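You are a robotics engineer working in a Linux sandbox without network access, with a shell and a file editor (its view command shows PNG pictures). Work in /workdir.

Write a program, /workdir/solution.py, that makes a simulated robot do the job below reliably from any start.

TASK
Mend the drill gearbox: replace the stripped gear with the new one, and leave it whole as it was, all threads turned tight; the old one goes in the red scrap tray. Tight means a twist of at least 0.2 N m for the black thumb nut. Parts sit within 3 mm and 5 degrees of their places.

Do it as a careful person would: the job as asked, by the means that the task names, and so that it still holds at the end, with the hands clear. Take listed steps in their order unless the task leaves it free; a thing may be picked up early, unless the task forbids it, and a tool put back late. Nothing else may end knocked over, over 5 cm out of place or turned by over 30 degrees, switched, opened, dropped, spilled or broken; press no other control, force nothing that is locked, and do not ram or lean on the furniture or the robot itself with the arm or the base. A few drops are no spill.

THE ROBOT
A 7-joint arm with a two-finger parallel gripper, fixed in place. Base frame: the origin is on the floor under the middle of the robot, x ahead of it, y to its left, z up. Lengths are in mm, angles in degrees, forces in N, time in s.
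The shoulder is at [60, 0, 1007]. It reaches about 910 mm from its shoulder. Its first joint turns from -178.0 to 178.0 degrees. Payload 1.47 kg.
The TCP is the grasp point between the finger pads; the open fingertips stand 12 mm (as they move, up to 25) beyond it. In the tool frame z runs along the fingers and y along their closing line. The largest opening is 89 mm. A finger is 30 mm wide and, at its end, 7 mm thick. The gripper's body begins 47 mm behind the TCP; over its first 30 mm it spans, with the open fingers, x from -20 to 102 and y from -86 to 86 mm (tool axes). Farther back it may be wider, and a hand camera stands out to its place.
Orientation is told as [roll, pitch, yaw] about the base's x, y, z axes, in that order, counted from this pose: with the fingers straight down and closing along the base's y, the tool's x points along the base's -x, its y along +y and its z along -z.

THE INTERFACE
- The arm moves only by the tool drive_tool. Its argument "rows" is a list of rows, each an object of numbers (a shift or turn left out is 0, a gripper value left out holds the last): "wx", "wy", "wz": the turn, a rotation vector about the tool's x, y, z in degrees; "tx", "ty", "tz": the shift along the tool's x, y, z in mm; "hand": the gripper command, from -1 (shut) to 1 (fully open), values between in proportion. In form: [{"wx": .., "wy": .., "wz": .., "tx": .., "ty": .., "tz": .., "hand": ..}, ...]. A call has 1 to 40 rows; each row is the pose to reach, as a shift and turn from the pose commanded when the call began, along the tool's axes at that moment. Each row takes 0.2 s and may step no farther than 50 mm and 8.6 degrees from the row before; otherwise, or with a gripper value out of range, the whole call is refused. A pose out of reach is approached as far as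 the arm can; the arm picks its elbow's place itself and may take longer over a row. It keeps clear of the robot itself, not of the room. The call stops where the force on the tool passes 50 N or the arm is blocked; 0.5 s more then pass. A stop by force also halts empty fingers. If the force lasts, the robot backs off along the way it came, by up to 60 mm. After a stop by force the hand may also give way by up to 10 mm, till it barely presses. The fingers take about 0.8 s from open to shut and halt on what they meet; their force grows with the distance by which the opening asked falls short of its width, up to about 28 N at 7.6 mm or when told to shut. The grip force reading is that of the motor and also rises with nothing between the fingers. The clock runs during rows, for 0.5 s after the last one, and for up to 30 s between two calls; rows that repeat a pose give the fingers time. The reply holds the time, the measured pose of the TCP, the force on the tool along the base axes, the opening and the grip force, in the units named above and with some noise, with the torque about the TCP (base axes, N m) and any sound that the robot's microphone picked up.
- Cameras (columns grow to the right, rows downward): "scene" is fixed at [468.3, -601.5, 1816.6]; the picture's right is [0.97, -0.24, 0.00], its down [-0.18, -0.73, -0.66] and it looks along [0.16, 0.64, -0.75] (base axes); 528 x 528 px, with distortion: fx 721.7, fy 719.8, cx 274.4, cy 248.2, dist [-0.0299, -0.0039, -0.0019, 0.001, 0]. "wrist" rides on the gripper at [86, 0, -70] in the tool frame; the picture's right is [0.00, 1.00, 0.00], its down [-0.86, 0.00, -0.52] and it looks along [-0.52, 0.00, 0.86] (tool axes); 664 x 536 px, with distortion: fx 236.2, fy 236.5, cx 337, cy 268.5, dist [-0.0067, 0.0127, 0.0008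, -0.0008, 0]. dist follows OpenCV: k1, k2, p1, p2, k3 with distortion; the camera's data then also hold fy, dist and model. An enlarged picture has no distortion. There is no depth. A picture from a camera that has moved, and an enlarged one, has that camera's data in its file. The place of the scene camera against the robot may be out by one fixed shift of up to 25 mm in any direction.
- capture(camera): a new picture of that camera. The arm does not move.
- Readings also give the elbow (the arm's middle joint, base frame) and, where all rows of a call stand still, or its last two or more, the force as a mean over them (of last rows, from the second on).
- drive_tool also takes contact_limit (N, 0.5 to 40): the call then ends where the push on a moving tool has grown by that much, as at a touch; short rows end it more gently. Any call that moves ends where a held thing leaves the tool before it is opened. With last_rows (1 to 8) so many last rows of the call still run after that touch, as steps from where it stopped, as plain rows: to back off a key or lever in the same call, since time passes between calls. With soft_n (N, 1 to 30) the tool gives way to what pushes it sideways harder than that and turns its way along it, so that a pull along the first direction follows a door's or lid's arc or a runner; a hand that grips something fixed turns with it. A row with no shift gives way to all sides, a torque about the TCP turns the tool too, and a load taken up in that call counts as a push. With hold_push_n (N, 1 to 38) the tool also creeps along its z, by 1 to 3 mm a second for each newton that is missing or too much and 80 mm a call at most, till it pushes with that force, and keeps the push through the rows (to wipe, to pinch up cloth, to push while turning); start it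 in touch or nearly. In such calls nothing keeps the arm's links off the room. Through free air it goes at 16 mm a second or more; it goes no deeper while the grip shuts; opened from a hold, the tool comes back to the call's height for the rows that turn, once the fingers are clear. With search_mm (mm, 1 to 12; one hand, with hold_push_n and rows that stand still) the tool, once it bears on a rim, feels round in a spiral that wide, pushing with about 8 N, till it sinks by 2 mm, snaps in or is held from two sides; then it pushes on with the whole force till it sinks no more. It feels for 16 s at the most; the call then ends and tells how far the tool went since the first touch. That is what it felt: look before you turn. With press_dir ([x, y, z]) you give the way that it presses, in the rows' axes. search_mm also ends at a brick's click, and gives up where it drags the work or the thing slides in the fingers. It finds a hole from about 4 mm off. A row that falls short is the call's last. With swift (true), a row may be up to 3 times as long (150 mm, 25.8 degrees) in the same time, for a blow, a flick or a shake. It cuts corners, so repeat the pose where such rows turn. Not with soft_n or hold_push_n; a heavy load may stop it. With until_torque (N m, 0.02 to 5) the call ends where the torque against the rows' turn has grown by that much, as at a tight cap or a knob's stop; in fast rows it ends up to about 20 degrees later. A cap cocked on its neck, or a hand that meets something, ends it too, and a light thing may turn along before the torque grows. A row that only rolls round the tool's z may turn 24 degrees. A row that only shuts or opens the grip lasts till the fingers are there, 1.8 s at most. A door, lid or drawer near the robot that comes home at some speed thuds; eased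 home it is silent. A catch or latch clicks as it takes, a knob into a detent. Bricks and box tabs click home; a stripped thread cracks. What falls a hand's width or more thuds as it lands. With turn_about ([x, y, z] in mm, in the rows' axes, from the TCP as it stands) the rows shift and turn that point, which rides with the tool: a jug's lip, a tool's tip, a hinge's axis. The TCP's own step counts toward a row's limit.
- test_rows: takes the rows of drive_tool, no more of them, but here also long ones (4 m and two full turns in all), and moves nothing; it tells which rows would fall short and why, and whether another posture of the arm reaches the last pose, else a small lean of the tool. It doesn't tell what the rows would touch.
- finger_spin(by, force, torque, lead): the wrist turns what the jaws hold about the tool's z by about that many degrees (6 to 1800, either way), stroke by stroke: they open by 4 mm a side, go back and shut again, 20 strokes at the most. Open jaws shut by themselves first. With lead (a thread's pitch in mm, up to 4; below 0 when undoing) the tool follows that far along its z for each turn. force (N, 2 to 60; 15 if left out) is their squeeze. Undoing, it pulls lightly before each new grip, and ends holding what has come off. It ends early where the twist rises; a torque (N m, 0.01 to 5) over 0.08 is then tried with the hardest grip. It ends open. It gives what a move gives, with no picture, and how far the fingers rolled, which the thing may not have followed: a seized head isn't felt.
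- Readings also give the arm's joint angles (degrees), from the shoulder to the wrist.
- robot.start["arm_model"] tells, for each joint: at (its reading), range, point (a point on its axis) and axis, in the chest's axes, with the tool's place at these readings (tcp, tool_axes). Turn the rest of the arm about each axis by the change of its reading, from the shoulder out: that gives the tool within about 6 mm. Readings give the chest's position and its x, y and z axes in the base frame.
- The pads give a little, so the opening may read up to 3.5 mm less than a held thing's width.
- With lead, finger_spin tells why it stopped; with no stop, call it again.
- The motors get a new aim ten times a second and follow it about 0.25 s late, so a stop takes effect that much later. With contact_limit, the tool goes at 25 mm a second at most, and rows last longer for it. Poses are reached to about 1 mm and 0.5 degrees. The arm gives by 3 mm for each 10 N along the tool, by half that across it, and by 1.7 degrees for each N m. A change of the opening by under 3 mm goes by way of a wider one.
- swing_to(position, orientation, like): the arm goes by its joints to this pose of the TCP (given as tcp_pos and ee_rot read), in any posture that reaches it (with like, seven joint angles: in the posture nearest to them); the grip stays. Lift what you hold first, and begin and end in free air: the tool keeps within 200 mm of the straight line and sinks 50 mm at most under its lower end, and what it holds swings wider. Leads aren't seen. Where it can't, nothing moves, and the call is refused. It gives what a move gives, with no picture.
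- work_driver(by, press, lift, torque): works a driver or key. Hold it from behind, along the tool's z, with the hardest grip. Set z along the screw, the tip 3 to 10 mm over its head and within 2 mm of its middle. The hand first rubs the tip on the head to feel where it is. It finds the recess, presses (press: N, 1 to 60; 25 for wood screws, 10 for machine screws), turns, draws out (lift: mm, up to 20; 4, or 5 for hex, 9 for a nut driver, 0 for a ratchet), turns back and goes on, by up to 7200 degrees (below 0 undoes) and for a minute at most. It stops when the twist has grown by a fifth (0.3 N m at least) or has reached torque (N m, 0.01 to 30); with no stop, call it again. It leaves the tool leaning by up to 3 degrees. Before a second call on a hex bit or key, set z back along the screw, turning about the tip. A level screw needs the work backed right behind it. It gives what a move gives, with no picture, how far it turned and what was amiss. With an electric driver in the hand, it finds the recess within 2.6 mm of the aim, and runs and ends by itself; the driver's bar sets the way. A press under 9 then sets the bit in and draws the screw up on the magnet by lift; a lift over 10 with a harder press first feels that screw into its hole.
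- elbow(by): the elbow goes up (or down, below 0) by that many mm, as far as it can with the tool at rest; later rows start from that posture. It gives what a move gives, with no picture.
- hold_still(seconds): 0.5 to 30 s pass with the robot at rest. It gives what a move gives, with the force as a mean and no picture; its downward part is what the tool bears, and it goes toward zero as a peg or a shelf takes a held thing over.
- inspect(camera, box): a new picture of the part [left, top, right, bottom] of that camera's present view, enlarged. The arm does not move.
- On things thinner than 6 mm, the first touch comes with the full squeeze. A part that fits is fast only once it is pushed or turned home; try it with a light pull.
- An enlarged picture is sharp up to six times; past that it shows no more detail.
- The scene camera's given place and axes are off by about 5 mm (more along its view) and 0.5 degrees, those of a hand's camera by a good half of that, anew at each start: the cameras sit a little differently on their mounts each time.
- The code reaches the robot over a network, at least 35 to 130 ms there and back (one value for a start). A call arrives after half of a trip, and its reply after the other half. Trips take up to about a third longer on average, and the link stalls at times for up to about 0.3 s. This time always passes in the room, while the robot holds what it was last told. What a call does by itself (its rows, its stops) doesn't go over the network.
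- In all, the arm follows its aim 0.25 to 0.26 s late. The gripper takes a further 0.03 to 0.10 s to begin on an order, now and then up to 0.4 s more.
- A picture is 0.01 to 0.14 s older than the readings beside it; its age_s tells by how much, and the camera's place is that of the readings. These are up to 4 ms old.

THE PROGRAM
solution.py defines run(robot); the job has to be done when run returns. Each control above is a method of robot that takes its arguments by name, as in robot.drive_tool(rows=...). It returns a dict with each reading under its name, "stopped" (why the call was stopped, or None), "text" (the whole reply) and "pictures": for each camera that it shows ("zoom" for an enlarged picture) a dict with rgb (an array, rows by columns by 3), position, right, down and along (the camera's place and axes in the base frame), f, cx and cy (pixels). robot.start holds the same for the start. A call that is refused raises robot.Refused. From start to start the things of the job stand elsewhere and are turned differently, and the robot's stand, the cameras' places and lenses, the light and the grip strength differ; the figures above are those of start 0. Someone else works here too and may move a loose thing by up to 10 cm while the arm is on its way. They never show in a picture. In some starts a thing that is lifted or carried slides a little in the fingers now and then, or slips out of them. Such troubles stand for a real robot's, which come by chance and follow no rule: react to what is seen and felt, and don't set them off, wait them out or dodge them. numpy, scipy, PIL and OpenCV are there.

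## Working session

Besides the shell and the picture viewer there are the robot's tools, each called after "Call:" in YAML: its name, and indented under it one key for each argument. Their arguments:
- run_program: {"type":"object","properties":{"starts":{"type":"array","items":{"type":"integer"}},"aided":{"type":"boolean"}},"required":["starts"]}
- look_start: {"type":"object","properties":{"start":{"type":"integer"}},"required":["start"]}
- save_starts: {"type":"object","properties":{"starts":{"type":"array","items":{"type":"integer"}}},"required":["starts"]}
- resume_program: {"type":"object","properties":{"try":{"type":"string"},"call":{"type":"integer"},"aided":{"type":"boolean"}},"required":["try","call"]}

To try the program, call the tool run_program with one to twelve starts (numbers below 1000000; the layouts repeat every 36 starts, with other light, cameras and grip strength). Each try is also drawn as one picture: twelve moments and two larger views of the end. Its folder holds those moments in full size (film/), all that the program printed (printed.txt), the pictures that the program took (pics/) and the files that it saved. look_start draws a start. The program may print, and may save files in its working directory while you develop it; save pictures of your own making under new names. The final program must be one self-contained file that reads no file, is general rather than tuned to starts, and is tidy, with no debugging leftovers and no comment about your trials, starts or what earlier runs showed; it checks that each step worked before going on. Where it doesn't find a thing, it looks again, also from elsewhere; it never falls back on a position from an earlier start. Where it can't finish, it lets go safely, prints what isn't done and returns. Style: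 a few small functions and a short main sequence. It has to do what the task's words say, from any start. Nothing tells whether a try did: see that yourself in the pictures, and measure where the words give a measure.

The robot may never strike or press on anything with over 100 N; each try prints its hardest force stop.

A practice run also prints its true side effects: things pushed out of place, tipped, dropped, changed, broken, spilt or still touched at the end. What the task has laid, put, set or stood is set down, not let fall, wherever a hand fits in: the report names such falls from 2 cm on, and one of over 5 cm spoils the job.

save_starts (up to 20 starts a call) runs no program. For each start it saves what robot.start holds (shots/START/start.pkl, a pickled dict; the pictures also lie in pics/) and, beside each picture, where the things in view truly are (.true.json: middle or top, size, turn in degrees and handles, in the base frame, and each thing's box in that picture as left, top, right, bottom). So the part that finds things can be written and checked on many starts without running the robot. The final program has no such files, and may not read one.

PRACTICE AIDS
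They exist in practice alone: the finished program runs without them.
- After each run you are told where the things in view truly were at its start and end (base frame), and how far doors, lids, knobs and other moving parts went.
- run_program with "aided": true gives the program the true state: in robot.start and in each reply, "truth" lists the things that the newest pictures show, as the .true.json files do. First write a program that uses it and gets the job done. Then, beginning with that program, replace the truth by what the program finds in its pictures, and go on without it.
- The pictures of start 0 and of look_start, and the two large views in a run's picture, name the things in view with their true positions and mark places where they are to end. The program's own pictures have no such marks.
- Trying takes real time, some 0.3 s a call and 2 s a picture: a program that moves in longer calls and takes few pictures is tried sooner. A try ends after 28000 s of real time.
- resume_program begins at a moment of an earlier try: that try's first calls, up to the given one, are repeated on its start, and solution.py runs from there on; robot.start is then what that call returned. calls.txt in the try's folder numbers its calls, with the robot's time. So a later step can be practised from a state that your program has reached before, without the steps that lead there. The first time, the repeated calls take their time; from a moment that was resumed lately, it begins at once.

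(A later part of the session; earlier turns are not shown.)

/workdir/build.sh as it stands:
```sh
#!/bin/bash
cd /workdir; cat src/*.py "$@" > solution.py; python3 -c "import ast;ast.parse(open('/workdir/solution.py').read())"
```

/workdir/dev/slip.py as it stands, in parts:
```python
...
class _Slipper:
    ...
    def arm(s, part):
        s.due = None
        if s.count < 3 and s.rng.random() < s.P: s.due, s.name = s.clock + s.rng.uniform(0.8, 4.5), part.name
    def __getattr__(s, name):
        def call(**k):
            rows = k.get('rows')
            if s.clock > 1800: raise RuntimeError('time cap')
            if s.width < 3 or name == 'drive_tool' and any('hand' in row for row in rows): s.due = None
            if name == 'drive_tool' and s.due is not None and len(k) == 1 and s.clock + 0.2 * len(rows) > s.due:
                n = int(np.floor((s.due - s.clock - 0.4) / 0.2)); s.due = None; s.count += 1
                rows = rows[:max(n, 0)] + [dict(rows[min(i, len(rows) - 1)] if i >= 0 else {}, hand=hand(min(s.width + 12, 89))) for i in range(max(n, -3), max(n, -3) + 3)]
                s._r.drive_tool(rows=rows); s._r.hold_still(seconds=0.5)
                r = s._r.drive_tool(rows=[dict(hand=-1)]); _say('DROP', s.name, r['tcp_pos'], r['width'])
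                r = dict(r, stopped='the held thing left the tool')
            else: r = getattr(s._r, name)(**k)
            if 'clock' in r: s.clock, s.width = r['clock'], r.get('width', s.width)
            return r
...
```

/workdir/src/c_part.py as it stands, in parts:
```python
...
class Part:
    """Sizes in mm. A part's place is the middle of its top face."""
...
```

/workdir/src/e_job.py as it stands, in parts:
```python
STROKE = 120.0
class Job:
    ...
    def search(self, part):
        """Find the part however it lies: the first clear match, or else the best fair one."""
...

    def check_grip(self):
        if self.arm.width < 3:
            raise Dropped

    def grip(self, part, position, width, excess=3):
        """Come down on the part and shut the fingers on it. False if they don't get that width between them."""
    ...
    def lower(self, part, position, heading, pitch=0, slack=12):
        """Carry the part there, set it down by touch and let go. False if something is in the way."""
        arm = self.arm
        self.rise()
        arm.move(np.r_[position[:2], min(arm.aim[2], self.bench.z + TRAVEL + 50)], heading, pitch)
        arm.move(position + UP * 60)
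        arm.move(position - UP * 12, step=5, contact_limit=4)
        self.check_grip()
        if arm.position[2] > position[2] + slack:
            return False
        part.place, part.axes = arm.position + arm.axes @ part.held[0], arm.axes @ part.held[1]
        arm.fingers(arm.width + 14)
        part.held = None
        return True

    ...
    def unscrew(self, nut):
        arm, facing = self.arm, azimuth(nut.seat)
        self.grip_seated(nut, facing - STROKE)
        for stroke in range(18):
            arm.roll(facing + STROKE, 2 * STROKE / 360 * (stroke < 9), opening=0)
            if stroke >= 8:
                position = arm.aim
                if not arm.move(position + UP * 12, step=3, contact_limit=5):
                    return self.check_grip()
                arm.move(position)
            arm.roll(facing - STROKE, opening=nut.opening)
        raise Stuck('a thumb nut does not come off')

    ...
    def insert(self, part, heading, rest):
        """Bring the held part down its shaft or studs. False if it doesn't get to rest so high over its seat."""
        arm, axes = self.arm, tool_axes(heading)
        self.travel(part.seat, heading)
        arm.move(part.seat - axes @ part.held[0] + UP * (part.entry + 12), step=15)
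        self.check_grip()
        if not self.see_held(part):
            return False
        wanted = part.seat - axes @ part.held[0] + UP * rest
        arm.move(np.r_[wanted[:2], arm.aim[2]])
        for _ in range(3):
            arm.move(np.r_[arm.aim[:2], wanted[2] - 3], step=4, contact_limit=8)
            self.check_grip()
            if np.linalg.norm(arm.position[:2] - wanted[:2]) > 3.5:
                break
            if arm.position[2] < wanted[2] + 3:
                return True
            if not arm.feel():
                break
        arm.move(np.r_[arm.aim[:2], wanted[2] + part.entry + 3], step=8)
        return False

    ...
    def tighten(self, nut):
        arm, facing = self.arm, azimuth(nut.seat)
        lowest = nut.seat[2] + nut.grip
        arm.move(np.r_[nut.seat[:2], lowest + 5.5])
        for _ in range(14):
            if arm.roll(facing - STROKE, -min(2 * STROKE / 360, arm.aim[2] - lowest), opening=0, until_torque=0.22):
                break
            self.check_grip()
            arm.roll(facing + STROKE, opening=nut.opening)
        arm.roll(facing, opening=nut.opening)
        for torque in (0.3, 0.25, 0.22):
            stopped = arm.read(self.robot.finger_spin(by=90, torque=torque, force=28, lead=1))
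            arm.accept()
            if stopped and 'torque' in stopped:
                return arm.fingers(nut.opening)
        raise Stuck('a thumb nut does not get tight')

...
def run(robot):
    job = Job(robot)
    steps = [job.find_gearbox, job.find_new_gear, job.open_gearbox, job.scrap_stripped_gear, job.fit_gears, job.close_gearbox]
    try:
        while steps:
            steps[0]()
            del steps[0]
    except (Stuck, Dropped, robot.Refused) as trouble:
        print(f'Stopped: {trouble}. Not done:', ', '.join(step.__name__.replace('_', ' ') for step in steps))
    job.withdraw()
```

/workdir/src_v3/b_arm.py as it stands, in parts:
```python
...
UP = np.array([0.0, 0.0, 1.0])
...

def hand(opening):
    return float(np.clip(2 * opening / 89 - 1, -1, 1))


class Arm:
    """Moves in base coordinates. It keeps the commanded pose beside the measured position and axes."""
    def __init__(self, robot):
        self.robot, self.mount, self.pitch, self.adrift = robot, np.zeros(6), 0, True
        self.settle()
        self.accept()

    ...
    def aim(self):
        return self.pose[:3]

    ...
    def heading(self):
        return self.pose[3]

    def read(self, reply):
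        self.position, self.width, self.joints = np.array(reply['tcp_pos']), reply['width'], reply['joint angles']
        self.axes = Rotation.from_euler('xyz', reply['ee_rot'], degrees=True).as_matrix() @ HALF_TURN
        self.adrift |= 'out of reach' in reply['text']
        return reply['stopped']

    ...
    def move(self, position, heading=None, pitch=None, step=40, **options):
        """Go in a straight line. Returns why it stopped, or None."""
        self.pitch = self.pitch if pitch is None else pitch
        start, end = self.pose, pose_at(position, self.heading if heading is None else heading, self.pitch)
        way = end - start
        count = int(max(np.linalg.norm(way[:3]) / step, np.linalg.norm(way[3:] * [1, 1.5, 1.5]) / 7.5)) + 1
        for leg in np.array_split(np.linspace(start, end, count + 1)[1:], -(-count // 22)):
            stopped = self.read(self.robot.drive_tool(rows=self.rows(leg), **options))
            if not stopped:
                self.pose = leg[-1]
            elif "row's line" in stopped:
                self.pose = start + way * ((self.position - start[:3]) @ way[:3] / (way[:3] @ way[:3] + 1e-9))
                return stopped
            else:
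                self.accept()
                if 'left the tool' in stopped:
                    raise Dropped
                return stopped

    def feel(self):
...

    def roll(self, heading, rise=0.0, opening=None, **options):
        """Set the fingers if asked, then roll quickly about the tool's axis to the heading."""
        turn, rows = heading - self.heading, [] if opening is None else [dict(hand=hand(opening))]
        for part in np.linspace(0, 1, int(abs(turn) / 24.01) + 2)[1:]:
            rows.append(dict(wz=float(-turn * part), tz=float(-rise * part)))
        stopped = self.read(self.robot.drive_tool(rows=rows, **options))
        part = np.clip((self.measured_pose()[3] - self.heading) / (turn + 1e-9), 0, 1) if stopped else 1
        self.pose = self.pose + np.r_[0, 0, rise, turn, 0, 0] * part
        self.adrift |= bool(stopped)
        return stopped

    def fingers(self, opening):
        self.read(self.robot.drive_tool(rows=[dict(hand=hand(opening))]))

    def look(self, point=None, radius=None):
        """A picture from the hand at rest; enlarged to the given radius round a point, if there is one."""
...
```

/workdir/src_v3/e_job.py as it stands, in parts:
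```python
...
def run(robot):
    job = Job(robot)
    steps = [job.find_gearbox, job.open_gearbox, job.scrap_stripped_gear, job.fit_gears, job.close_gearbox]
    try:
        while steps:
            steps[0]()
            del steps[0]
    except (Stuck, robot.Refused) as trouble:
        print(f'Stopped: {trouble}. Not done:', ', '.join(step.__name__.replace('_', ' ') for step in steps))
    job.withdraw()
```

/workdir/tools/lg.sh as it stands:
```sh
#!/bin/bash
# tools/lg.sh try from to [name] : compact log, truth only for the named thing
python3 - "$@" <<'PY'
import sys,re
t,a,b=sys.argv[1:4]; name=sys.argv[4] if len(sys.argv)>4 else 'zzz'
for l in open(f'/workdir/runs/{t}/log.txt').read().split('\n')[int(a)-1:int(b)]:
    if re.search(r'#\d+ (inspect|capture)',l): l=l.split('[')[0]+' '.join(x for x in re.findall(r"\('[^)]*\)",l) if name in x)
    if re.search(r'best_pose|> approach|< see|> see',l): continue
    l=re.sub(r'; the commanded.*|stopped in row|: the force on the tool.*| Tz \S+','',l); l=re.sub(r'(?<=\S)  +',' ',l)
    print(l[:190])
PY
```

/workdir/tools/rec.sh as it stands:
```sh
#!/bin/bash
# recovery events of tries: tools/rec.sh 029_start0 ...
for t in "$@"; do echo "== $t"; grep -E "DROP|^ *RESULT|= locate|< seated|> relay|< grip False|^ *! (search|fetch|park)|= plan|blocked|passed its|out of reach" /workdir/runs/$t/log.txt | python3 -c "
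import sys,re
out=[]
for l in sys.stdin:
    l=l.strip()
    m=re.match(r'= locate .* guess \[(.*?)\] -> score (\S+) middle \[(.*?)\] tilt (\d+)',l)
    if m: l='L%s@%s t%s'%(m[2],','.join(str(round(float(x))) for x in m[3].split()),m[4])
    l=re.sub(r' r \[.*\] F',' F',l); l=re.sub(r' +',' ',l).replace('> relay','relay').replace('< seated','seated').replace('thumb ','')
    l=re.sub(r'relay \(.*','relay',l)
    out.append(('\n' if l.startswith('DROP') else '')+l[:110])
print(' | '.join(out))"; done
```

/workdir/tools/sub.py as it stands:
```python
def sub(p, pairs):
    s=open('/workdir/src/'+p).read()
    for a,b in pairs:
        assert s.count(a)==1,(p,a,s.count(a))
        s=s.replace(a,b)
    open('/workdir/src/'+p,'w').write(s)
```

```bash
cd /workdir && cat > /tmp/e.py <<'E'
exec(open('/workdir/tools/sub.py').read())
sub('b_arm.py',[
('''def hand(opening):
    return float(np.clip(2 * opening / 89 - 1, -1, 1))


''',''),
("self.robot, self.mount, self.pitch, self.adrift = robot, np.zeros(6), 0, True","self.robot, self.mount, self.pitch, self.adrift, self.gripping = robot, np.zeros(6), 0, True, False"),
("""                if 'left the tool' in stopped:
                    raise Dropped
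                return stopped
""","""                if 'left the tool' not in stopped:
                    return stopped
                self.check_grip(lost=True)
                return self.move(position, heading, pitch, step, **options)

    def check_grip(self, lost=False):
        if self.gripping and (lost or self.width < 3):
            self.gripping = False
            raise Dropped
"""),
("""    def roll(self, heading, rise=0.0, opening=None, **options):
        \"\"\"Set the fingers if asked, then roll quickly about the tool's axis to the heading.\"\"\"
        turn, rows = heading - self.heading, [] if opening is None else [dict(hand=hand(opening))]
""","""    def finger_row(self, opening):
        self.gripping = opening == 0
        return dict(hand=float(min(2 * opening / 89 - 1, 1)))

    def fingers(self, opening):
        self.read(self.robot.drive_tool(rows=[self.finger_row(opening)]))

    def roll(self, opening, heading, rise=0.0, **options):
        \"\"\"Set the fingers, then roll quickly about the tool's axis to the heading.\"\"\"
        turn, rows = heading - self.heading, [self.finger_row(opening)]
"""),
("""    def fingers(self, opening):
        self.read(self.robot.drive_tool(rows=[dict(hand=hand(opening))]))

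""",""),
])
sub('e_job.py',[
("""    def check_grip(self):
        if self.arm.width < 3:
            raise Dropped

""",""),
("""        arm.move(position - UP * 12, step=5, contact_limit=4)
        self.check_grip()
""","""        if not arm.move(position + UP * 6, step=5, contact_limit=4):
            arm.move(position - UP * 12, step=2, contact_limit=4)
        arm.check_grip()
"""),
("""step=8)
        self.check_grip()

    def unscrew""","""step=8)
        self.arm.check_grip()

    def unscrew"""),
("arm.roll(facing + STROKE, 2 * STROKE / 360 * (stroke < 9), opening=0)","arm.roll(0, facing + STROKE, 2 * STROKE / 360 * (stroke < 9))"),
("return self.check_grip()","return arm.check_grip()"),
("arm.roll(facing - STROKE, opening=nut.opening)","arm.roll(nut.opening, facing - STROKE)"),
("""step=15)
        self.check_grip()""","""step=15)
        arm.check_grip()"""),
("""contact_limit=8)
            self.check_grip()""","""contact_limit=8)
            arm.check_grip()"""),
("if arm.roll(facing - STROKE, -min(2 * STROKE / 360, arm.aim[2] - lowest), opening=0, until_torque=0.22):","if arm.roll(0, facing - STROKE, -min(2 * STROKE / 360, arm.aim[2] - lowest), until_torque=0.22):"),
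("""            self.check_grip()
            arm.roll(facing + STROKE, opening=nut.opening)
        arm.roll(facing, opening=nut.opening)""","""            arm.check_grip()
            arm.roll(nut.opening, facing + STROKE)
        arm.roll(nut.opening, facing)"""),
("except (Stuck, Dropped, robot.Refused) as trouble:","except (Stuck, robot.Refused) as trouble:"),
])
E
python3 /tmp/e.py; grep -n "check_grip\|hand(" src/*.py dev/*.py; sed -i 's/hand=hand(min(s.width + 12, 89))/hand=2 * min(s.width + 12, 89) \/ 89 - 1/' dev/slip.py
```

```text
src/b_arm.py:124:                self.check_grip(lost=True)
src/b_arm.py:127:    def check_grip(self, lost=False):
src/e_job.py:152:        arm.check_grip()
src/e_job.py:238:        self.arm.check_grip()
src/e_job.py:248:                    return arm.check_grip()
src/e_job.py:296:        arm.check_grip()
src/e_job.py:303:            arm.check_grip()
src/e_job.py:337:            arm.check_grip()
dev/dbg.py:33:    if callable(_f) and _n not in ('__init__', 'along', 'side_heading', 'rise', 'check_grip', 'guesses', 'overviews', 'blobs', 'travel', 'views_round', 'reach_for', 'approach'): setattr(Job, _n, _trace(_f, _n))
dev/drop.py:47:        rows = [dict(tx=d[0] * k / 2, ty=d[1] * k / 2, tz=d[2] * k / 2, hand=hand(arm.width + 20)) for k in (1, 2)]
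dev/loop.py:21:        arm.read(robot.drive_tool(rows=[dict(tx=d[0] * k / 2, ty=d[1] * k / 2, tz=d[2] * k / 2, hand=hand(arm.width + 20)) for k in (1, 2)])); arm.accept()
dev/slip.py:20:                rows = rows[:max(n, 0)] + [dict(rows[min(i, len(rows) - 1)] if i >= 0 else {}, hand=hand(min(s.width + 12, 89))) for i in range(max(n, -3), max(n, -3) + 3)]
```

```bash
cd /workdir && ./build.sh dev/dbg.py
rm -rf runs/034_*
```

```text
(no output)
```

Call:
run_program:
  starts: [87,83,12,13,14,38,81,80,79,18,10,11]
  aided: true

```text
start 87: the program ran to its end; ended at 809 s after 437 calls; force stops 0; side effects: none; picture: runs/036_start87/film.png
truly, at the start (base frame, mm): new gear middle [589.0, 14.0, 754.0], turned 64.0 degrees; gearbox cover middle [715.0, 130.0, 858.0], turned -90.0 degrees; black thumb nut middle [715.0, 191.0, 875.0], turned -90.0 degrees; black thumb nut middle [715.0, 69.0, 875.0], turned -90.0 degrees; scrap top [832.0, -28.0, 744.0], turned -74.0 degrees
truly, at the end (base frame, mm): gearbox cover middle [716.0, 130.0, 858.0], turned -90.0 degrees; black thumb nut middle [715.0, 191.0, 875.0], turned -106.0 degrees; black thumb nut middle [715.0, 69.0, 875.0], turned -167.0 degrees; stripped gear middle [838.0, -26.0, 758.0], turned 177.0 degrees; scrap top [832.0, -28.0, 744.0], turned -74.0 degrees; red scrap tray middle [832.0, -28.0, 752.0], turned -74.0 degrees; dry cell middle [640.0, -210.0, 765.0], turned -65.0 degrees

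start 83: the program ran to its end; ended at 793 s after 406 calls; force stops 0; side effects: none; picture: runs/036_start83/film.png
truly, at the start (base frame, mm): new gear middle [588.0, -2.0, 754.0], turned -150.0 degrees; gearbox cover middle [565.0, 230.0, 858.0], turned -90.0 degrees; black thumb nut middle [565.0, 291.0, 875.0], turned -90.0 degrees; black thumb nut middle [565.0, 169.0, 875.0], turned -90.0 degrees; scrap top [465.0, 50.0, 744.0], turned -87.0 degrees; red scrap tray middle [465.0, 50.0, 752.0], turned -87.0 degrees; dry cell middle [490.0, -110.0, 765.0], turned -65.0 degrees; dry cell middle [580.0, -105.0, 765.0], turned -90.0 degrees; lamp head middle [475.0, -200.0, 758.0], turned 90.0 degrees
truly, at the end (base frame, mm): gearbox cover middle [566.0, 229.0, 858.0], turned -90.0 degrees; black thumb nut middle [565.0, 291.0, 875.0], turned -68.0 degrees; black thumb nut middle [565.0, 169.0, 875.0], turned -131.0 degrees; stripped gear middle [462.0, 50.0, 758.0], turned -170.0 degrees; scrap top [465.0, 50.0, 744.0], turned -87.0 degrees; red scrap tray middle [465.0, 50.0, 752.0], turned -87.0 degrees; gearbox leaflet middle [821.0, 145.0, 873.0], turned -80.0 degrees; dry cell middle [490.0, -110.0, 765.0], turned -65.0 degrees

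start 12: the program ran to its end; ended at 755 s after 396 calls; force stops 0; side effects: none; picture: runs/036_start12/film.png
truly, at the start (base frame, mm): new gear middle [722.0, -45.0, 754.0], turned 170.0 degrees; gearbox cover middle [615.0, 130.0, 858.0], turned -90.0 degrees; black thumb nut middle [615.0, 191.0, 875.0], turned -90.0 degrees; black thumb nut middle [615.0, 69.0, 875.0], turned -90.0 degrees; scrap top [515.0, -50.0, 744.0], turned -87.0 degrees
truly, at the end (base frame, mm): gearbox cover middle [615.0, 129.0, 858.0], turned -90.0 degrees; black thumb nut middle [615.0, 191.0, 875.0], turned -79.0 degrees; black thumb nut middle [615.0, 69.0, 875.0], turned -144.0 degrees; stripped gear middle [513.0, -50.0, 758.0], turned 173.0 degrees; scrap top [515.0, -50.0, 744.0], turned -87.0 degrees; red scrap tray middle [515.0, -50.0, 752.0], turned -87.0 degrees; dry cell middle [540.0, -210.0, 765.0], turned -65.0 degrees

start 13: the program ran to its end; ended at 980 s after 526 calls; force stops 0; side effects: none; picture: runs/036_start13/film.png
truly, at the start (base frame, mm): new gear middle [319.0, 637.0, 754.0], turned 146.0 degrees; gearbox cover middle [378.0, 491.0, 858.0], turned -45.0 degrees; black thumb nut middle [335.0, 535.0, 875.0], turned -45.0 degrees; black thumb nut middle [421.0, 448.0, 875.0], turned -45.0 degrees; scrap top [435.0, 293.0, 744.0], turned -42.0 degrees; red scrap tray middle [435.0, 293.0, 752.0], turned -42.0 degrees; dry cell middle [566.0, 198.0, 765.0], turned -20.0 degrees
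truly, at the end (base frame, mm): gearbox cover middle [378.0, 493.0, 858.0], turned -45.0 degrees; black thumb nut middle [335.0, 535.0, 875.0], turned -59.0 degrees; black thumb nut middle [421.0, 448.0, 875.0], turned 96.0 degrees; stripped gear middle [435.0, 292.0, 758.0], turned -143.0 degrees; scrap top [435.0, 293.0, 744.0], turned -42.0 degrees; red scrap tray middle [435.0, 293.0, 752.0], turned -42.0 degrees; gearbox leaflet middle [559.0, 678.0, 873.0], turned -45.0 degrees; dry cell middle [566.0, 198.0, 765.0], turned -20.0 degrees

start 14: the program ran to its end; ended at 894 s after 464 calls; force stops 0; side effects: none; picture: runs/036_start14/film.png
truly, at the start (base frame, mm): new gear middle [708.0, -54.0, 754.0], turned -164.0 degrees; gearbox cover middle [665.0, 130.0, 858.0], turned -90.0 degrees; black thumb nut middle [665.0, 191.0, 875.0], turned -90.0 degrees; black thumb nut middle [665.0, 69.0, 875.0], turned -90.0 degrees; scrap top [565.0, -50.0, 744.0], turned -87.0 degrees; dry cell middle [590.0, -210.0, 765.0], turned -65.0 degrees; lamp head middle [575.0, -300.0, 758.0], turned 90.0 degrees; reflector middle [545.0, -390.0, 748.0], turned 90.0 degrees; dry cell middle [680.0, -205.0, 765.0], turned -90.0 degrees
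truly, at the end (base frame, mm): gearbox cover middle [665.0, 130.0, 858.0], turned -90.0 degrees; black thumb nut middle [665.0, 191.0, 875.0], turned -85.0 degrees; black thumb nut middle [665.0, 69.0, 875.0], turned 74.0 degrees; stripped gear middle [562.0, -50.0, 758.0], turned 174.0 degrees; scrap top [565.0, -50.0, 744.0], turned -87.0 degrees; red scrap tray middle [565.0, -50.0, 752.0], turned -87.0 degrees; gearbox leaflet middle [927.0, 61.0, 873.0], turned -84.0 degrees; dry cell middle [590.0, -210.0, 765.0], turned -65.0 degrees

start 38: the program ran to its end; ended at 707 s after 372 calls; force stops 0; side effects: none; picture: runs/036_start38/film.png
truly, at the start (base frame, mm): new gear middle [670.0, 58.0, 754.0], turned -96.0 degrees; gearbox cover middle [665.0, 230.0, 858.0], turned -90.0 degrees; black thumb nut middle [665.0, 291.0, 875.0], turned -90.0 degrees; black thumb nut middle [665.0, 169.0, 875.0], turned -90.0 degrees; scrap top [565.0, 50.0, 744.0], turned -87.0 degrees
truly, at the end (base frame, mm): gearbox cover middle [665.0, 231.0, 858.0], turned -91.0 degrees; black thumb nut middle [665.0, 291.0, 875.0], turned -83.0 degrees; black thumb nut middle [665.0, 169.0, 875.0], turned 169.0 degrees; stripped gear middle [563.0, 49.0, 758.0], turned -174.0 degrees; scrap top [565.0, 50.0, 744.0], turned -87.0 degrees; red scrap tray middle [565.0, 50.0, 752.0], turned -87.0 degrees; gearbox leaflet middle [858.0, 173.0, 873.0], turned -79.0 degrees; dry cell middle [590.0, -110.0, 765.0], turned -65.0 degrees

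start 81: the program ran to its end; ended at 678 s after 372 calls; force stops 0; side effects: none; picture: runs/036_start81/film.png
truly, at the start (base frame, mm): new gear middle [628.0, 153.0, 754.0], turned 71.0 degrees; gearbox cover middle [565.0, 280.0, 858.0], turned -90.0 degrees; black thumb nut middle [565.0, 341.0, 875.0], turned -90.0 degrees; black thumb nut middle [565.0, 219.0, 875.0], turned -90.0 degrees; scrap top [507.0, 125.0, 744.0], turned -103.0 degrees
truly, at the end (base frame, mm): gearbox cover middle [566.0, 280.0, 858.0], turned -90.0 degrees; black thumb nut middle [565.0, 341.0, 875.0], turned -97.0 degrees; black thumb nut middle [565.0, 219.0, 875.0], turned -153.0 degrees; stripped gear middle [505.0, 124.0, 758.0], turned -165.0 degrees; scrap top [507.0, 125.0, 744.0], turned -103.0 degrees; red scrap tray middle [507.0, 125.0, 752.0], turned -103.0 degrees; gearbox leaflet middle [775.0, 192.0, 873.0], turned -90.0 degrees; dry cell middle [490.0, -60.0, 765.0], turned -65.0 degrees

start 80: the program ran to its end; ended at 679 s after 370 calls; force stops 0; side effects: none; picture: runs/036_start80/film.png
truly, at the start (base frame, mm): new gear middle [450.0, -9.0, 754.0], turned -110.0 degrees; gearbox cover middle [565.0, 80.0, 858.0], turned -90.0 degrees; black thumb nut middle [565.0, 141.0, 875.0], turned -90.0 degrees; black thumb nut middle [565.0, 19.0, 875.0], turned -90.0 degrees; scrap top [696.0, 7.0, 744.0], turned 175.0 degrees; dry cell middle [490.0, -260.0, 765.0], turned -65.0 degrees; dry cell middle [580.0, -255.0, 765.0], turned -90.0 degrees; red scrap tray middle [696.0, 7.0, 752.0], turned 175.0 degrees
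truly, at the end (base frame, mm): gearbox cover middle [565.0, 81.0, 858.0], turned -91.0 degrees; black thumb nut middle [565.0, 141.0, 875.0], turned -84.0 degrees; black thumb nut middle [565.0, 19.0, 875.0], turned 157.0 degrees; stripped gear middle [693.0, 8.0, 758.0], turned -179.0 degrees; scrap top [696.0, 7.0, 744.0], turned 175.0 degrees; red scrap tray middle [696.0, 7.0, 752.0], turned 175.0 degrees; dry cell middle [490.0, -260.0, 765.0], turned -65.0 degrees

start 79: the program ran to its end; ended at 781 s after 421 calls; force stops 0; side effects: none; picture: runs/036_start79/film.png
truly, at the start (base frame, mm): new gear middle [593.0, -492.0, 754.0], turned 88.0 degrees; gearbox cover middle [598.0, -343.0, 858.0], turned -135.0 degrees; black thumb nut middle [641.0, -300.0, 875.0], turned -135.0 degrees; black thumb nut middle [554.0, -386.0, 875.0], turned -135.0 degrees; scrap top [431.0, -523.0, 744.0], turned -43.0 degrees; dry cell middle [304.0, -530.0, 765.0], turned -110.0 degrees; red scrap tray middle [431.0, -523.0, 752.0], turned -43.0 degrees; dry cell middle [371.0, -590.0, 765.0], turned -135.0 degrees
truly, at the end (base frame, mm): gearbox cover middle [598.0, -344.0, 858.0], turned -135.0 degrees; black thumb nut middle [641.0, -300.0, 875.0], turned -139.0 degrees; black thumb nut middle [554.0, -386.0, 875.0], turned 31.0 degrees; stripped gear middle [429.0, -522.0, 758.0], turned 125.0 degrees; scrap top [431.0, -523.0, 744.0], turned -43.0 degrees; red scrap tray middle [431.0, -523.0, 752.0], turned -43.0 degrees; dry cell middle [304.0, -530.0, 765.0], turned -110.0 degrees; gearbox leaflet middle [807.0, -532.0, 873.0], turned -128.0 degrees

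start 18: the program ran to its end; ended at 788 s after 408 calls; force stops 0; side effects: none; picture: runs/036_start18/film.png
truly, at the start (base frame, mm): new gear middle [652.0, 91.0, 754.0], turned -151.0 degrees; gearbox cover middle [565.0, 80.0, 858.0], turned -90.0 degrees; black thumb nut middle [565.0, 141.0, 875.0], turned -90.0 degrees; black thumb nut middle [565.0, 19.0, 875.0], turned -90.0 degrees; scrap top [465.0, -100.0, 744.0], turned -87.0 degrees
truly, at the end (base frame, mm): gearbox cover middle [566.0, 80.0, 858.0], turned -90.0 degrees; black thumb nut middle [619.0, 218.0, 747.0], turned -170.0 degrees; black thumb nut middle [466.0, 14.0, 747.0], turned -153.0 degrees; stripped gear middle [462.0, -99.0, 758.0], turned 164.0 degrees; scrap top [465.0, -100.0, 744.0], turned -87.0 degrees; red scrap tray middle [465.0, -100.0, 752.0], turned -87.0 degrees; gearbox leaflet middle [833.0, 105.0, 873.0], turned -99.0 degrees; dry cell middle [490.0, -260.0, 765.0], turned -65.0 degrees
Stopped: a thumb nut does not get tight. Not done: close gearbox

start 10: the program ran to its end; ended at 698 s after 372 calls; force stops 0; side effects: none; picture: runs/036_start10/film.png
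truly, at the start (base frame, mm): new gear middle [644.0, -193.0, 754.0], turned -59.0 degrees; gearbox cover middle [565.0, -320.0, 858.0], turned -90.0 degrees; black thumb nut middle [565.0, -259.0, 875.0], turned -90.0 degrees; black thumb nut middle [565.0, -381.0, 875.0], turned -90.0 degrees; scrap top [465.0, -500.0, 744.0], turned -87.0 degrees
truly, at the end (base frame, mm): gearbox cover middle [566.0, -319.0, 858.0], turned -90.0 degrees; black thumb nut middle [565.0, -259.0, 875.0], turned -86.0 degrees; black thumb nut middle [565.0, -381.0, 875.0], turned -169.0 degrees; stripped gear middle [464.0, -497.0, 758.0], turned -52.0 degrees; scrap top [465.0, -500.0, 744.0], turned -87.0 degrees; red scrap tray middle [465.0, -500.0, 752.0], turned -87.0 degrees; gearbox leaflet middle [815.0, -318.0, 873.0], turned -91.0 degrees

start 11: the program ran to its end; ended at 688 s after 372 calls; force stops 0; side effects: none; picture: runs/036_start11/film.png
truly, at the start (base frame, mm): new gear middle [588.0, -2.0, 754.0], turned -150.0 degrees; gearbox cover middle [565.0, 230.0, 858.0], turned -90.0 degrees; black thumb nut middle [565.0, 291.0, 875.0], turned -90.0 degrees; black thumb nut middle [565.0, 169.0, 875.0], turned -90.0 degrees; scrap top [465.0, 50.0, 744.0], turned -87.0 degrees; red scrap tray middle [465.0, 50.0, 752.0], turned -87.0 degrees; dry cell middle [490.0, -110.0, 765.0], turned -65.0 degrees
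truly, at the end (base frame, mm): gearbox cover middle [564.0, 231.0, 858.0], turned -90.0 degrees; black thumb nut middle [565.0, 291.0, 875.0], turned -98.0 degrees; black thumb nut middle [565.0, 169.0, 875.0], turned 165.0 degrees; stripped gear middle [461.0, 51.0, 758.0], turned -173.0 degrees; scrap top [465.0, 50.0, 744.0], turned -87.0 degrees; red scrap tray middle [465.0, 50.0, 752.0], turned -87.0 degrees; gearbox leaflet middle [821.0, 145.0, 873.0], turned -80.0 degrees; dry cell middle [490.0, -110.0, 765.0], turned -65.0 degrees
```

```bash
cd /workdir; tools/rec.sh $(cd runs; ls -d 036_*) | sed -E 's/( \| seated True)+$//; s/L-[0-9.]+@[^|]*\| //g' | cut -c1-360; n=$(grep -n "> fit (., thumb nut" runs/036_start18/log.txt | head -1 | cut -d: -f1); tools/lg.sh 036_start18 $n $((n+90)) thumb | sed 's/ r \[[^]]*\]//' | cut -c1-170
```

```text
== 036_start10
L0.80@644,-193,754 t2
== 036_start11
L0.75@587,-1,754 t2
== 036_start12
L0.77@723,-46,754 t2 | seated True | seated True | seated True | L0.36@501,184,767 t1
== 036_start13
L0.76@318,637,754 t3 | seated True | L0.31@332,316,758 t1 | seated False | L0.32@328,319,759 t2 | L-0.06@369,513,833 t149
== 036_start14
L0.71@708,-54,753 t1 | seated True | L0.37@756,228,758 t2 | relay
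== 036_start18
L0.76@651,91,754 t2 | seated True | seated True | seated True | seated True | seated False | L0.45@619,-57,747 t7 | L-0.03@580,134,852 t75
== 036_start38
L0.75@670,57,753 t2
== 036_start79
L0.77@593,-493,752 t3 | relay | L0.74@416,-390,753 t2
== 036_start80
L0.75@450,-9,755 t2
== 036_start81
L0.79@628,152,754 t3
== 036_start83
L0.75@588,-2,754 t2
== 036_start87
L0.75@589,13,754 t1 | L0.75@611,-80,755 t2
  > fit (., thumb nut, tighten) 
    > fetch (., thumb nut) 
      > pick (., thumb nut) 
        #275 drive 6 t 460.2 p [618.3, -58.4, 950.2] F [-0.6, -0.1, 0.6] w 88.4 q [-4, 44] 
        #276 drive 1 t 461.6 p [618.1, -59.4, 950.1] F [-0.2, 0.6, -0.6] w 36.0 q [-4, 44] 
          #278 inspect ('black thumb ', [619.0, 218.0, 747.0], -170.0, 0) ('black thumb ', [620.0, -58.0, 747.0], 69.0, 0)
          = rings (., [619.79 -58.49 755.41], (3.25, 12.50), 12) -> ([619.64 -58.08 755.41], 0.81)
        #279 drive 1 t 463.6 p [618.6, -58.3, 950.1] F [0.3, 0.4, 0.5] w 36.0 q [-4, 44] 
        #280 drive 4 t 464.9 p [618.0, -57.8, 816.3] F [-0.1, -0.4, -0.4] w 36.0 q [-4, 44] 
          #282 inspect ('black thumb ', [619.0, 218.0, 747.0], -170.0, 0) ('black thumb ', [620.0, -58.0, 747.0], 69.0, 0)
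          = rings (., [619.64 -58.08 755.41], (3.25, 12.50), 4) -> ([619.99 -57.8 755.41], 0.84)
        > grip (., thumb nut, [619.99 -57.8 766.91], 25.50) 
          #283 drive 2 t 467.0 p [620.2, -56.9, 782.6] F [0.2, 0.1, 0.4] w 36.0 q [-3, 44] 
          #284 drive 4 {'contact_limit': 6} t 468.4 p [620.1, -57.5, 766.2] F [-0.2, -0.3, -1.2] w 36.0 q [-3, 43] 
          #285 drive 1 t 469.3 p [620.1, -57.5, 766.4] F [0.6, 0.3, 0.0] w 26.0 q [-3, 43] 
        < grip True
      < pick True
    > insert (., thumb nut, 122.17, 6) 
      #286 drive 8 t 471.4 p [621.3, -58.2, 920.1] F [-0.4, -0.1, 2.3] w 0.3 q [-4, 44] 8: the held thing left the tool
    ! insert Dropped()
    > seated (., thumb nut) 
      #287 drive 2 t 472.4 p [621.1, -58.7, 947.7] F [-0.2, -0.4, -0.1] w 0.3 q [-4, 44] 
      #288 drive 19 t 476.8 p [563.8, 19.1, 947.0] F [-0.2, -0.5, -0.7] w 0.3 q [12, -86] 
      #289 swing 0 {'position': [565.0674085062393, 19.11673523639348, 950.4148242025822], 'orientation': [0.0, 0.0, -89.95921905479779]} t 477.5 p [565.3, 18.6, 950.1] F
      #290 drive 1 t 478.6 p [565.3, 18.6, 950.0] F [0.0, 0.1, 0.0] w 35.9 q [12, -87] 
        #292 inspect ('black thumb ', [619.0, 218.0, 747.0], -170.0, 0) ('black thumb ', [619.0, -57.0, 747.0], 54.0, 0)
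        = rings (., [565.07 19.12 882.91], (3.25, 12.50), 4) -> ([563.71 20.58 882.91], 0.17)
    < seated False
    > fetch (., thumb nut) 
      > search (., thumb nut) 
        #293 drive 1 t 481.2 p [565.3, 18.7, 950.0] F [0.4, 0.6, 0.3] w 89.1 q [12, -87] 
        #294 drive 2 t 482.3 p [564.3, 18.9, 1023.3] F [-0.4, 0.2, -0.1] w 89.1 q [11, -87] 
        #295 swing 0 {'position': [504.44222911853285, 70.50606339989177, 1090.0], 'orientation': [0.0, 0.0, -170.9857480683989]} t 484.7 p [503.6, 70.4, 1089.9] F [0.6
        > survey (.) 
          #296 drive 14 t 488.1 p [566.1, 50.8, 1025.4] F [0.0, 0.7, 0.1] w 89.1 q [-1, 96] 
          #298 capture ('black thumb ', [619.0, 218.0, 747.0], -170.0, 0) ('black thumb ', [619.0, -57.0, 747.0], 54.0, 0)
          #299 drive 13 t 492.4 p [565.0, 80.0, 1025.8] F [-0.4, 0.2, -0.6] w 89.1 q [4, 9] 
          #301 capture ('black thumb ', [619.0, 218.0, 747.0], -170.0, 0) ('black thumb ', [619.0, -57.0, 747.0], 54.0, 0)
          #302 drive 13 t 496.6 p [564.9, 109.7, 1024.7] F [0.0, 0.0, -0.1] w 89.1 q [10, -77] 
          #304 capture ('black thumb ', [619.0, 218.0, 747.0], -170.0, 0) ('black thumb ', [619.0, -57.0, 747.0], 54.0, 0)
        = likely (., thumb nut) -> ([619.12 -60.84 747.91], [565.06 30.12 875.41], [565.02 80.12 875.41], [564.99 130.12 875.41])
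        #305 drive 6 t 499.9 p [594.4, -29.0, 951.2] F [0.0, 0.6, 0.2] w 89.1 q [6, -131] 
        #307 inspect ('black thumb ', [619.0, 218.0, 747.0], -170.0, 0) ('black thumb ', [619.0, -57.0, 747.0], 54.0, 0)
        #308 drive 13 t 504.1 p [649.4, -35.9, 950.4] F [0.1, 0.5, -0.1] w 89.1 q [-4, -43] 
        #310 inspect ('black thumb ', [619.0, 218.0, 747.0], -170.0, 0) ('black thumb ', [619.0, -57.0, 747.0], 54.0, 0)
        #311 drive 13 t 508.4 p [644.8, -91.7, 949.7] F [0.4, 0.1, 0.1] w 89.1 q [-18, 37] 
        #313 inspect ('black thumb ', [619.0, 218.0, 747.0], -170.0, 0) ('black thumb ', [619.0, -57.0, 747.0], 54.0, 0)
        #314 drive 13 t 512.7 p [588.4, -86.4, 950.6] F [0.0, -0.5, -0.6] w 89.1 q [-31, 126] 
        #316 inspect ('black thumb ', [619.0, 218.0, 747.0], -170.0, 0) ('black thumb ', [619.0, -57.0, 747.0], 54.0, 0)
        = locate thumb nut guess [619.12 -60.84 747.91] -> score 0.45 middle [619.49 -57.07 746.68] tilt 7
        #317 drive 3 t 525.8 p [538.4, -0.9, 949.5] F [1.5, -0.8, 0.6] w 89.1 q [-27, 131] 
        #319 inspect ('black thumb ', [619.0, 218.0, 747.0], -170.0, 0) ('black thumb ', [619.0, -57.0, 747.0], 54.0, 0)
        #320 drive 13 t 530.1 p [596.0, 3.1, 949.9] F [-0.7, 0.6, 0.2] w 89.1 q [-23, 38] 
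        #322 inspect ('black thumb ', [619.0, 218.0, 747.0], -170.0, 0) ('black thumb ', [619.0, -57.0, 747.0], 54.0, 0)
        #323 drive 13 t 534.4 p [592.4, 59.6, 950.3] F [0.5, 0.6, 0.2] w 89.1 q [-11, -44] 
        #325 inspect ('black thumb ', [619.0, 218.0, 747.0], -170.0, 0) ('black thumb ', [619.0, -57.0, 747.0], 54.0, 0)
        #326 drive 13 t 538.6 p [535.0, 56.1, 950.0] F [-0.6, 0.2, 0.2] w 89.1 q [-4, -132] 
        #328 inspect ('black thumb ', [619.0, 218.0, 747.0], -170.0, 0) ('black thumb ', [619.0, -57.0, 747.0], 54.0, 0)
        = locate thumb nut guess [565.06 30.12 875.41] -> score -0.07 middle [578.56 11.71 854.52] tilt 62
        #329 drive 2 t 551.4 p [533.7, 102.6, 949.0] F [0.1, 0.8, -0.1] w 89.1 q [-1, -132] 
        #331 inspect ('black thumb ', [619.0, 218.0, 747.0], -170.0, 0) ('black thumb ', [619.0, -57.0, 747.0], 54.0, 0)
        #332 drive 13 t 555.6 p [588.8, 112.9, 949.8] F [-0.1, -0.3, 0.6] w 89.1 q [-6, -43] 
        #334 inspect ('black thumb ', [619.0, 218.0, 747.0], -170.0, 0) ('black thumb ', [619.0, -57.0, 747.0], 54.0, 0)
        #335 drive 13 t 559.9 p [597.3, 56.3, 949.9] F [0.0, 0.1, -0.1] w 89.1 q [-21, 38] 
        #337 inspect ('black thumb ', [619.0, 218.0, 747.0], -170.0, 0) ('black thumb ', [619.0, -57.0, 747.0], 54.0, 0)
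        #338 drive 13 t 564.2 p [541.9, 47.0, 950.6] F [-1.0, 0.4, 0.2] w 89.1 q [-26, 130] 
        #340 inspect ('black thumb ', [619.0, 218.0, 747.0], -170.0, 0) ('black thumb ', [619.0, -57.0, 747.0], 54.0, 0)
        = locate thumb nut guess [565.02 80.12 875.41] -> score -0.01 middle [576.22 71.35 874.65] tilt 120
        #341 drive 2 t 577.3 p [544.4, 97.4, 950.0] F [0.0, 0.1, -0.7] w 89.1 q [-23, 130] 
        #343 inspect ('black thumb ', [619.0, 218.0, 747.0], -170.0, 0) ('black thumb ', [619.0, -57.0, 747.0], 54.0, 0)
        #344 drive 13 t 581.6 p [599.3, 109.6, 949.9] F [-0.4, -0.8, 0.3] w 89.1 q [-17, 39] 
        #346 inspect ('black thumb ', [619.0, 218.0, 747.0], -170.0, 0) ('black thumb ', [619.0, -57.0, 747.0], 54.0, 0)
        #347 drive 13 t 585.8 p [585.1, 164.9, 949.3] F [0.5, 0.3, 0.3] w 89.1 q [-4, -43] 
        #349 inspect ('black thumb ', [619.0, 218.0, 747.0], -170.0, 0) ('black thumb ', [619.0, -57.0, 747.0], 54.0, 0)
        #350 drive 13 t 590.1 p [530.6, 150.0, 949.8] F [-0.4, 0.0, 0.7] w 89.1 q [4, -131] 
        #352 inspect ('black thumb ', [619.0, 218.0, 747.0], -170.0, 0) ('black thumb ', [619.0, -57.0, 747.0], 54.0, 0)
        = locate thumb nut guess [564.99 130.12 875.41] -> score -0.03 middle [580.27 134.19 852.12] tilt 75
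      > pick (., thumb nut) 
        #353 drive 13 t 603.3 p [576.6, 42.8, 950.3] F [0.5, -0.3, 0.0] w 89.1 q [-6, -49] 
        #354 drive 12 t 606.2 p [618.8, -58.1, 951.1] F [1.3, 0.8, 0.4] w 89.1 q [-21, 25] 
        #355 drive 1 t 607.6 p [618.6, -58.1, 950.7] F [0.1, 0.2, -0.5] w 35.4 q [-21, 25] 
          #357 inspect ('black thumb ', [619.0, 218.0, 747.0], -170.0, 0) ('black thumb ', [619.0, -57.0, 747.0], 54.0, 0)
```

```bash
cd /workdir && n=$(grep -n "#357 inspect" runs/036_start18/log.txt | head -1 | cut -d: -f1); sed -n "$n,\$p" runs/036_start18/log.txt | grep -v "best_pose\|> see\|< see" | sed -E "s/\('(new|dou|nyl|gearbox|strip)[^)]*\),? ?//g; s/ q \[[^]]*\]//; s/ +/ /g; s/stopped in row//" | cut -c1-200 | head -80
```

```text
 #357 inspect [('black thumb ', [619.0, 218.0, 747.0], -170.0, 0), ('black thumb ', [619.0, -57.0, 747.0], 54.0, 0), ]
 = rings (., [618.58 -56.96 755.41], (3.25, 12.50), 12) -> ([618.99 -57.6 755.41], 0.79)
 #358 drive 7 t 610.7 p [619.8, -58.5, 950.2] r [-0.1, -0.2, 99.2] F [0.1, -0.2, 0.4] Tz 0.01 w 35.4 
 #359 drive 4 t 612.0 p [619.5, -57.7, 815.3] r [-0.1, -0.2, 99.3] F [-0.4, 0.6, 0.6] Tz 0.0 w 35.4 
 #361 inspect [('black thumb ', [619.0, 218.0, 747.0], -170.0, 0), ('black thumb ', [619.0, -57.0, 747.0], 54.0, 0), ]
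 = rings (., [618.99 -57.6 755.41], (3.25, 12.50), 4) -> ([618.98 -57.5 755.41], 0.85)
 > grip (., thumb nut, [618.98 -57.5 766.91], 25.50) 
 #362 drive 2 t 614.1 p [620.5, -57.7, 783.7] r [-0.1, -0.2, 99.3] F [0.4, -0.3, 1.3] Tz 0.04 w 35.4 
 #363 drive 4 {'contact_limit': 6} t 615.5 p [619.4, -57.7, 766.4] r [0.0, -0.2, 99.3] F [0.1, -0.2, -0.7] Tz 0.02 w 35.4 
 #364 drive 1 t 616.6 p [619.6, -57.8, 767.2] r [0.0, -0.2, 99.3] F [0.1, -0.8, 1.2] Tz 0.0 w 25.1 
 < grip True
 < pick True
 > insert (., thumb nut, 122.17, 6) 
 #365 drive 8 t 618.8 p [619.7, -56.5, 951.8] r [0.0, -0.2, 99.3] F [-0.1, 0.4, 0.2] Tz -0.01 w 25.1 
 #366 drive 14 t 622.4 p [591.9, -19.0, 949.4] r [0.1, -0.1, -159.5] F [-0.5, 0.2, -0.7] Tz -0.02 w 24.7 
 #367 drive 14 t 625.7 p [565.3, 19.3, 949.4] r [0.0, 0.1, -57.9] F [0.2, -0.3, 0.1] Tz -0.02 w 24.7 
 #368 drive 2 t 626.7 p [565.2, 20.0, 921.2] r [0.1, 0.1, -58.0] F [-0.6, -0.4, 0.6] Tz 0.03 w 24.7 
 #370 inspect [('black thumb ', [619.0, 218.0, 747.0], -170.0, 0), ('black thumb ', [565.0, 20.0, 905.0], -103.0, 0), ]
 = rings (., [565.18 19.42 909.41], (3.25, 12.50), 8) -> ([566.99 16.15 909.41], 0.76)
 #371 drive 1 t 628.5 p [562.6, 22.4, 920.2] r [0.0, 0.1, -58.0] F [-0.4, 0.5, 0.6] Tz -0.05 w 24.7 
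 #372 drive 6 {'contact_limit': 8} t 630.6 p [563.6, 22.5, 903.1] r [0.0, 0.1, -58.0] F [-0.5, 0.0, 0.6] Tz 0.04 w 24.7  6: the force on the tool changed by as much as was asked; th
 < insert True
 #373 drive 1 t 631.6 p [563.5, 22.5, 903.0] r [0.0, 0.1, -58.0] F [-0.1, 0.1, -0.3] Tz 0.0 w 35.8 
 > tighten (., thumb nut) 
 #374 drive 1 t 632.3 p [565.5, 19.4, 898.6] r [0.0, 0.1, -58.1] F [-0.1, -0.6, 0.4] Tz 0.04 w 35.8 
 #375 drive 11 {'until_torque': 0.22} t 637.5 p [565.1, 18.7, 898.9] r [0.3, 0.0, 62.3] F [-2.8, -1.4, 2.8] Tz 0.12 w 5.7 
 #376 drive 11 t 641.1 p [565.0, 19.2, 898.7] r [0.2, 0.0, -57.5] F [-0.2, 0.3, 0.0] Tz 0.04 w 36.5 
 #377 drive 11 {'until_torque': 0.22} t 646.2 p [564.9, 18.9, 898.3] r [0.1, 0.2, 62.2] F [-1.5, -0.1, 3.8] Tz 0.12 w 5.5 
 #378 drive 11 t 649.8 p [565.1, 19.4, 898.3] r [0.0, -0.1, -57.4] F [0.5, 0.2, -0.1] Tz -0.04 w 36.5 
 #379 drive 11 {'until_torque': 0.22} t 654.7 p [564.8, 19.0, 897.7] r [-0.1, 0.0, 62.0] F [-0.3, -0.6, 2.4] Tz 0.13 w 5.6 
 #380 drive 11 t 657.9 p [564.8, 19.5, 896.7] r [0.2, -0.1, -57.6] F [0.3, -0.6, 0.0] Tz 0.03 w 36.5 
 #381 drive 11 {'until_torque': 0.22} t 662.6 p [564.8, 18.9, 896.6] r [0.0, 0.1, 62.2] F [-3.0, -1.4, 2.7] Tz 0.12 w 5.7 
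 #382 drive 11 t 666.2 p [564.8, 19.0, 895.9] r [0.0, -0.2, -57.6] F [0.2, 0.2, -0.1] Tz 0.0 w 36.2 
 #383 drive 11 {'until_torque': 0.22} t 670.6 p [564.6, 18.9, 896.1] r [-0.2, -0.1, 62.1] F [-0.7, -0.1, 2.2] Tz 0.12 w 5.6 
 #384 drive 11 t 673.7 p [565.2, 19.5, 895.6] r [0.2, -0.1, -57.8] F [-0.1, -0.2, -0.1] Tz 0.02 w 36.5 
 #385 drive 11 {'until_torque': 0.22} t 678.1 p [565.1, 19.6, 895.5] r [-0.2, -0.1, 62.0] F [3.2, -0.2, 1.3] Tz 0.11 w 5.5 
 #386 drive 11 t 681.2 p [565.2, 19.1, 895.2] r [0.1, -0.1, -57.5] F [0.5, -0.3, -0.3] Tz -0.02 w 36.4 
 #387 drive 11 {'until_torque': 0.22} t 686.0 p [564.8, 18.7, 894.8] r [0.1, 0.2, 62.2] F [-1.5, -2.1, 1.6] Tz 0.06 w 5.5 
 #388 drive 11 t 689.6 p [565.2, 19.9, 894.2] r [0.1, -0.1, -57.7] F [0.4, 0.5, 0.0] Tz 0.03 w 36.5 heard: thud
 #389 drive 11 {'until_torque': 0.22} t 694.8 p [564.7, 19.0, 894.1] r [-0.1, 0.0, 62.3] F [0.4, -0.7, 0.3] Tz 0.09 w 5.8 
 #390 drive 11 t 698.1 p [564.8, 19.1, 893.3] r [0.2, 0.0, -57.7] F [-0.9, -0.6, -0.8] Tz -0.02 w 36.4 
 #391 drive 11 {'until_torque': 0.22} t 703.3 p [564.9, 18.8, 893.3] r [0.1, 0.2, 62.2] F [-2.4, -1.2, 0.6] Tz 0.08 w 5.8 
 #392 drive 11 t 706.6 p [564.8, 18.5, 894.1] r [0.2, -0.2, -57.7] F [0.1, 0.9, -0.5] Tz 0.01 w 36.4 
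 #393 drive 11 {'until_torque': 0.22} t 711.4 p [564.4, 17.9, 893.7] r [0.4, 0.0, 62.3] F [-5.3, -0.5, 3.1] Tz 0.11 w 5.4 
 #394 drive 11 t 715.0 p [564.6, 19.7, 893.8] r [0.0, 0.0, -57.6] F [-0.1, 0.2, 0.3] Tz 0.04 w 36.3 
 #395 drive 11 {'until_torque': 0.22} t 720.1 p [564.8, 18.8, 893.4] r [0.1, 0.2, 62.3] F [-3.3, -0.1, 0.5] Tz 0.11 w 5.6 
 #396 drive 11 t 723.5 p [565.4, 19.5, 893.6] r [0.2, -0.2, -57.7] F [-0.1, 0.4, 0.8] Tz 0.0 w 36.2 
 #397 drive 11 {'until_torque': 0.22} t 728.2 p [565.1, 19.4, 893.6] r [-0.1, 0.1, 62.4] F [-0.1, -0.4, 1.5] Tz 0.06 w 5.7 
 #398 drive 11 t 731.4 p [565.3, 19.1, 892.5] r [0.0, -0.1, -57.6] F [-0.6, -0.1, 0.5] Tz 0.02 w 36.6 
 #399 drive 11 {'until_torque': 0.22} t 736.1 p [564.6, 18.4, 892.9] r [0.1, 0.0, 61.9] F [-4.2, -0.2, 2.6] Tz 0.03 w 5.8 
 #400 drive 11 t 739.7 p [564.8, 19.0, 893.2] r [0.0, -0.1, -57.7] F [0.7, -0.3, -1.2] Tz 0.01 w 36.4 
 #401 drive 11 {'until_torque': 0.22} t 744.8 p [564.7, 18.4, 893.0] r [0.1, -0.2, 62.1] F [-2.6, -0.3, 1.4] Tz 0.13 w 5.4 
 #402 drive 11 t 748.0 p [565.2, 19.1, 893.1] r [0.0, 0.0, -57.6] F [0.2, 0.8, 0.1] Tz 0.0 w 36.3 
 #403 drive 6 t 749.7 p [565.4, 19.0, 893.0] r [-0.1, -0.1, -178.1] F [0.0, 0.1, -0.4] Tz -0.01 w 36.3 
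 #404 finge 0 {'by': 90, 'torque': 0.3, 'force': 28, 'lead': 1} t 757.5 p [565.7, 18.9, 893.1] r [0.0, 0.2, 92.2] F [-1.0, -0.2, 0.4] Tz 0.04 w 12.4 fingers rolled: 90.0 strokes: 2
 #405 finge 0 {'by': 90, 'torque': 0.25, 'force': 28, 'lead': 1} t 771.3 p [564.8, 18.5, 893.2] r [0.1, 0.2, 62.5] F [-0.3, -0.5, -0.3] Tz 0.01 w 12.4 fingers rolled: 90.0 strokes: 2
 #406 finge 0 {'by': 90, 'torque': 0.22, 'force': 28, 'lead': 1} t 785.1 p [566.3, 19.9, 893.3] r [0.0, 0.2, 32.3] F [-0.1, 0.2, 0.6] Tz -0.03 w 12.4 fingers rolled: 90.0 strokes: 2
 ! tighten Stuck('a thumb nut does not get tight')
 ! fit Stuck('a thumb nut does not get tight')
! close_gearbox Stuck('a thumb nut does not get tight')
> withdraw (.) 
 #407 drive 3 t 786.3 p [564.3, 20.6, 948.5] r [0.0, 0.1, 32.3] F [0.1, -0.7, 0.3] Tz -0.01 w 12.4 
 #408 drive 5 t 787.9 p [445.4, 81.6, 1040.0] r [-0.1, 0.1, 32.3] F [0.2, -1.3, 0.1] Tz -0.02 w 12.4 
```

```bash
cd /workdir && cat > tools/held.py <<'E'
import re,sys,glob,numpy as np,collections
H={'(3.25, 12.50)':('black',7.5),'(4, 7)':('gearbox cove',28.3),'(4.25, 9)':('new gear',14),'(3.25, 8)':('double',19),'(4.30, 9.60)':('nylon',6.5)}
D=collections.defaultdict(list)
for f in sum((glob.glob(a+'/log.txt') for a in sys.argv[1:]),[]):
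    L=open(f).read().split('\n')
    for i,l in enumerate(L):
        m=re.search(r'= rings \(\., \[(.*?)\], (\(.*?\)), 8\) -> \(\[(.*?)\], (\S+)\)',l)
        if not m or m[2] not in H: continue
        g,p=np.array(m[1].split(),float),np.array(m[3].split(),float); d=np.linalg.norm(p-g); name,h=H[m[2]]
        T=[np.array(x.split(','),float)+[0,0,h] for x in re.findall(r"\('"+name+r"[^']*', \[(.*?)\]",L[i-1])]
        t=min(T,key=lambda t:np.linalg.norm(t-g))-g if T else None
        D[name].append(d)
        if d>1.5: print(f.split('/')[-2],name,'seen',np.round(p-g,1),m[4],'truth',t if t is None else np.round(t,1))
for k,v in D.items(): print(k,len(v),np.round(np.percentile(v,[50,90,97]),2))
E
python3 tools/held.py runs/03* data/03* runs/02[568]* 2>&1 | sort -u | tail -50
```

```text
030_start12 gearbox cove seen [-0.4 -8.2  0. ] 0.28 truth [  0.3   0.4 -11.7]
035_start74 black seen [-2.5  1.3  0. ] 0.54 truth [ 0.1 -0.1 -3. ]
036_start14 black seen [ 1.5 -2.   0. ] 0.68 truth [0.1 0.4 2.5]
036_start18 black seen [ 1.8 -3.3  0. ] 0.76 truth [-0.2  0.6  3.1]
036_start38 black seen [ 1.7 -1.9  0. ] 0.67 truth [-0.6  0.5  2.1]
036_start79 gearbox cove seen [3.9 4.7 0. ] 0.78 truth [ 0.5  0.1 -3. ]
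black 65 [0.36 0.89 2.56]
double 36 [0.44 0.72 0.91]
gearbox cove 33 [0.54 0.82 6.23]
new gear 36 [0.37 0.8  0.94]
nylon 34 [0.35 0.69 0.86]
```

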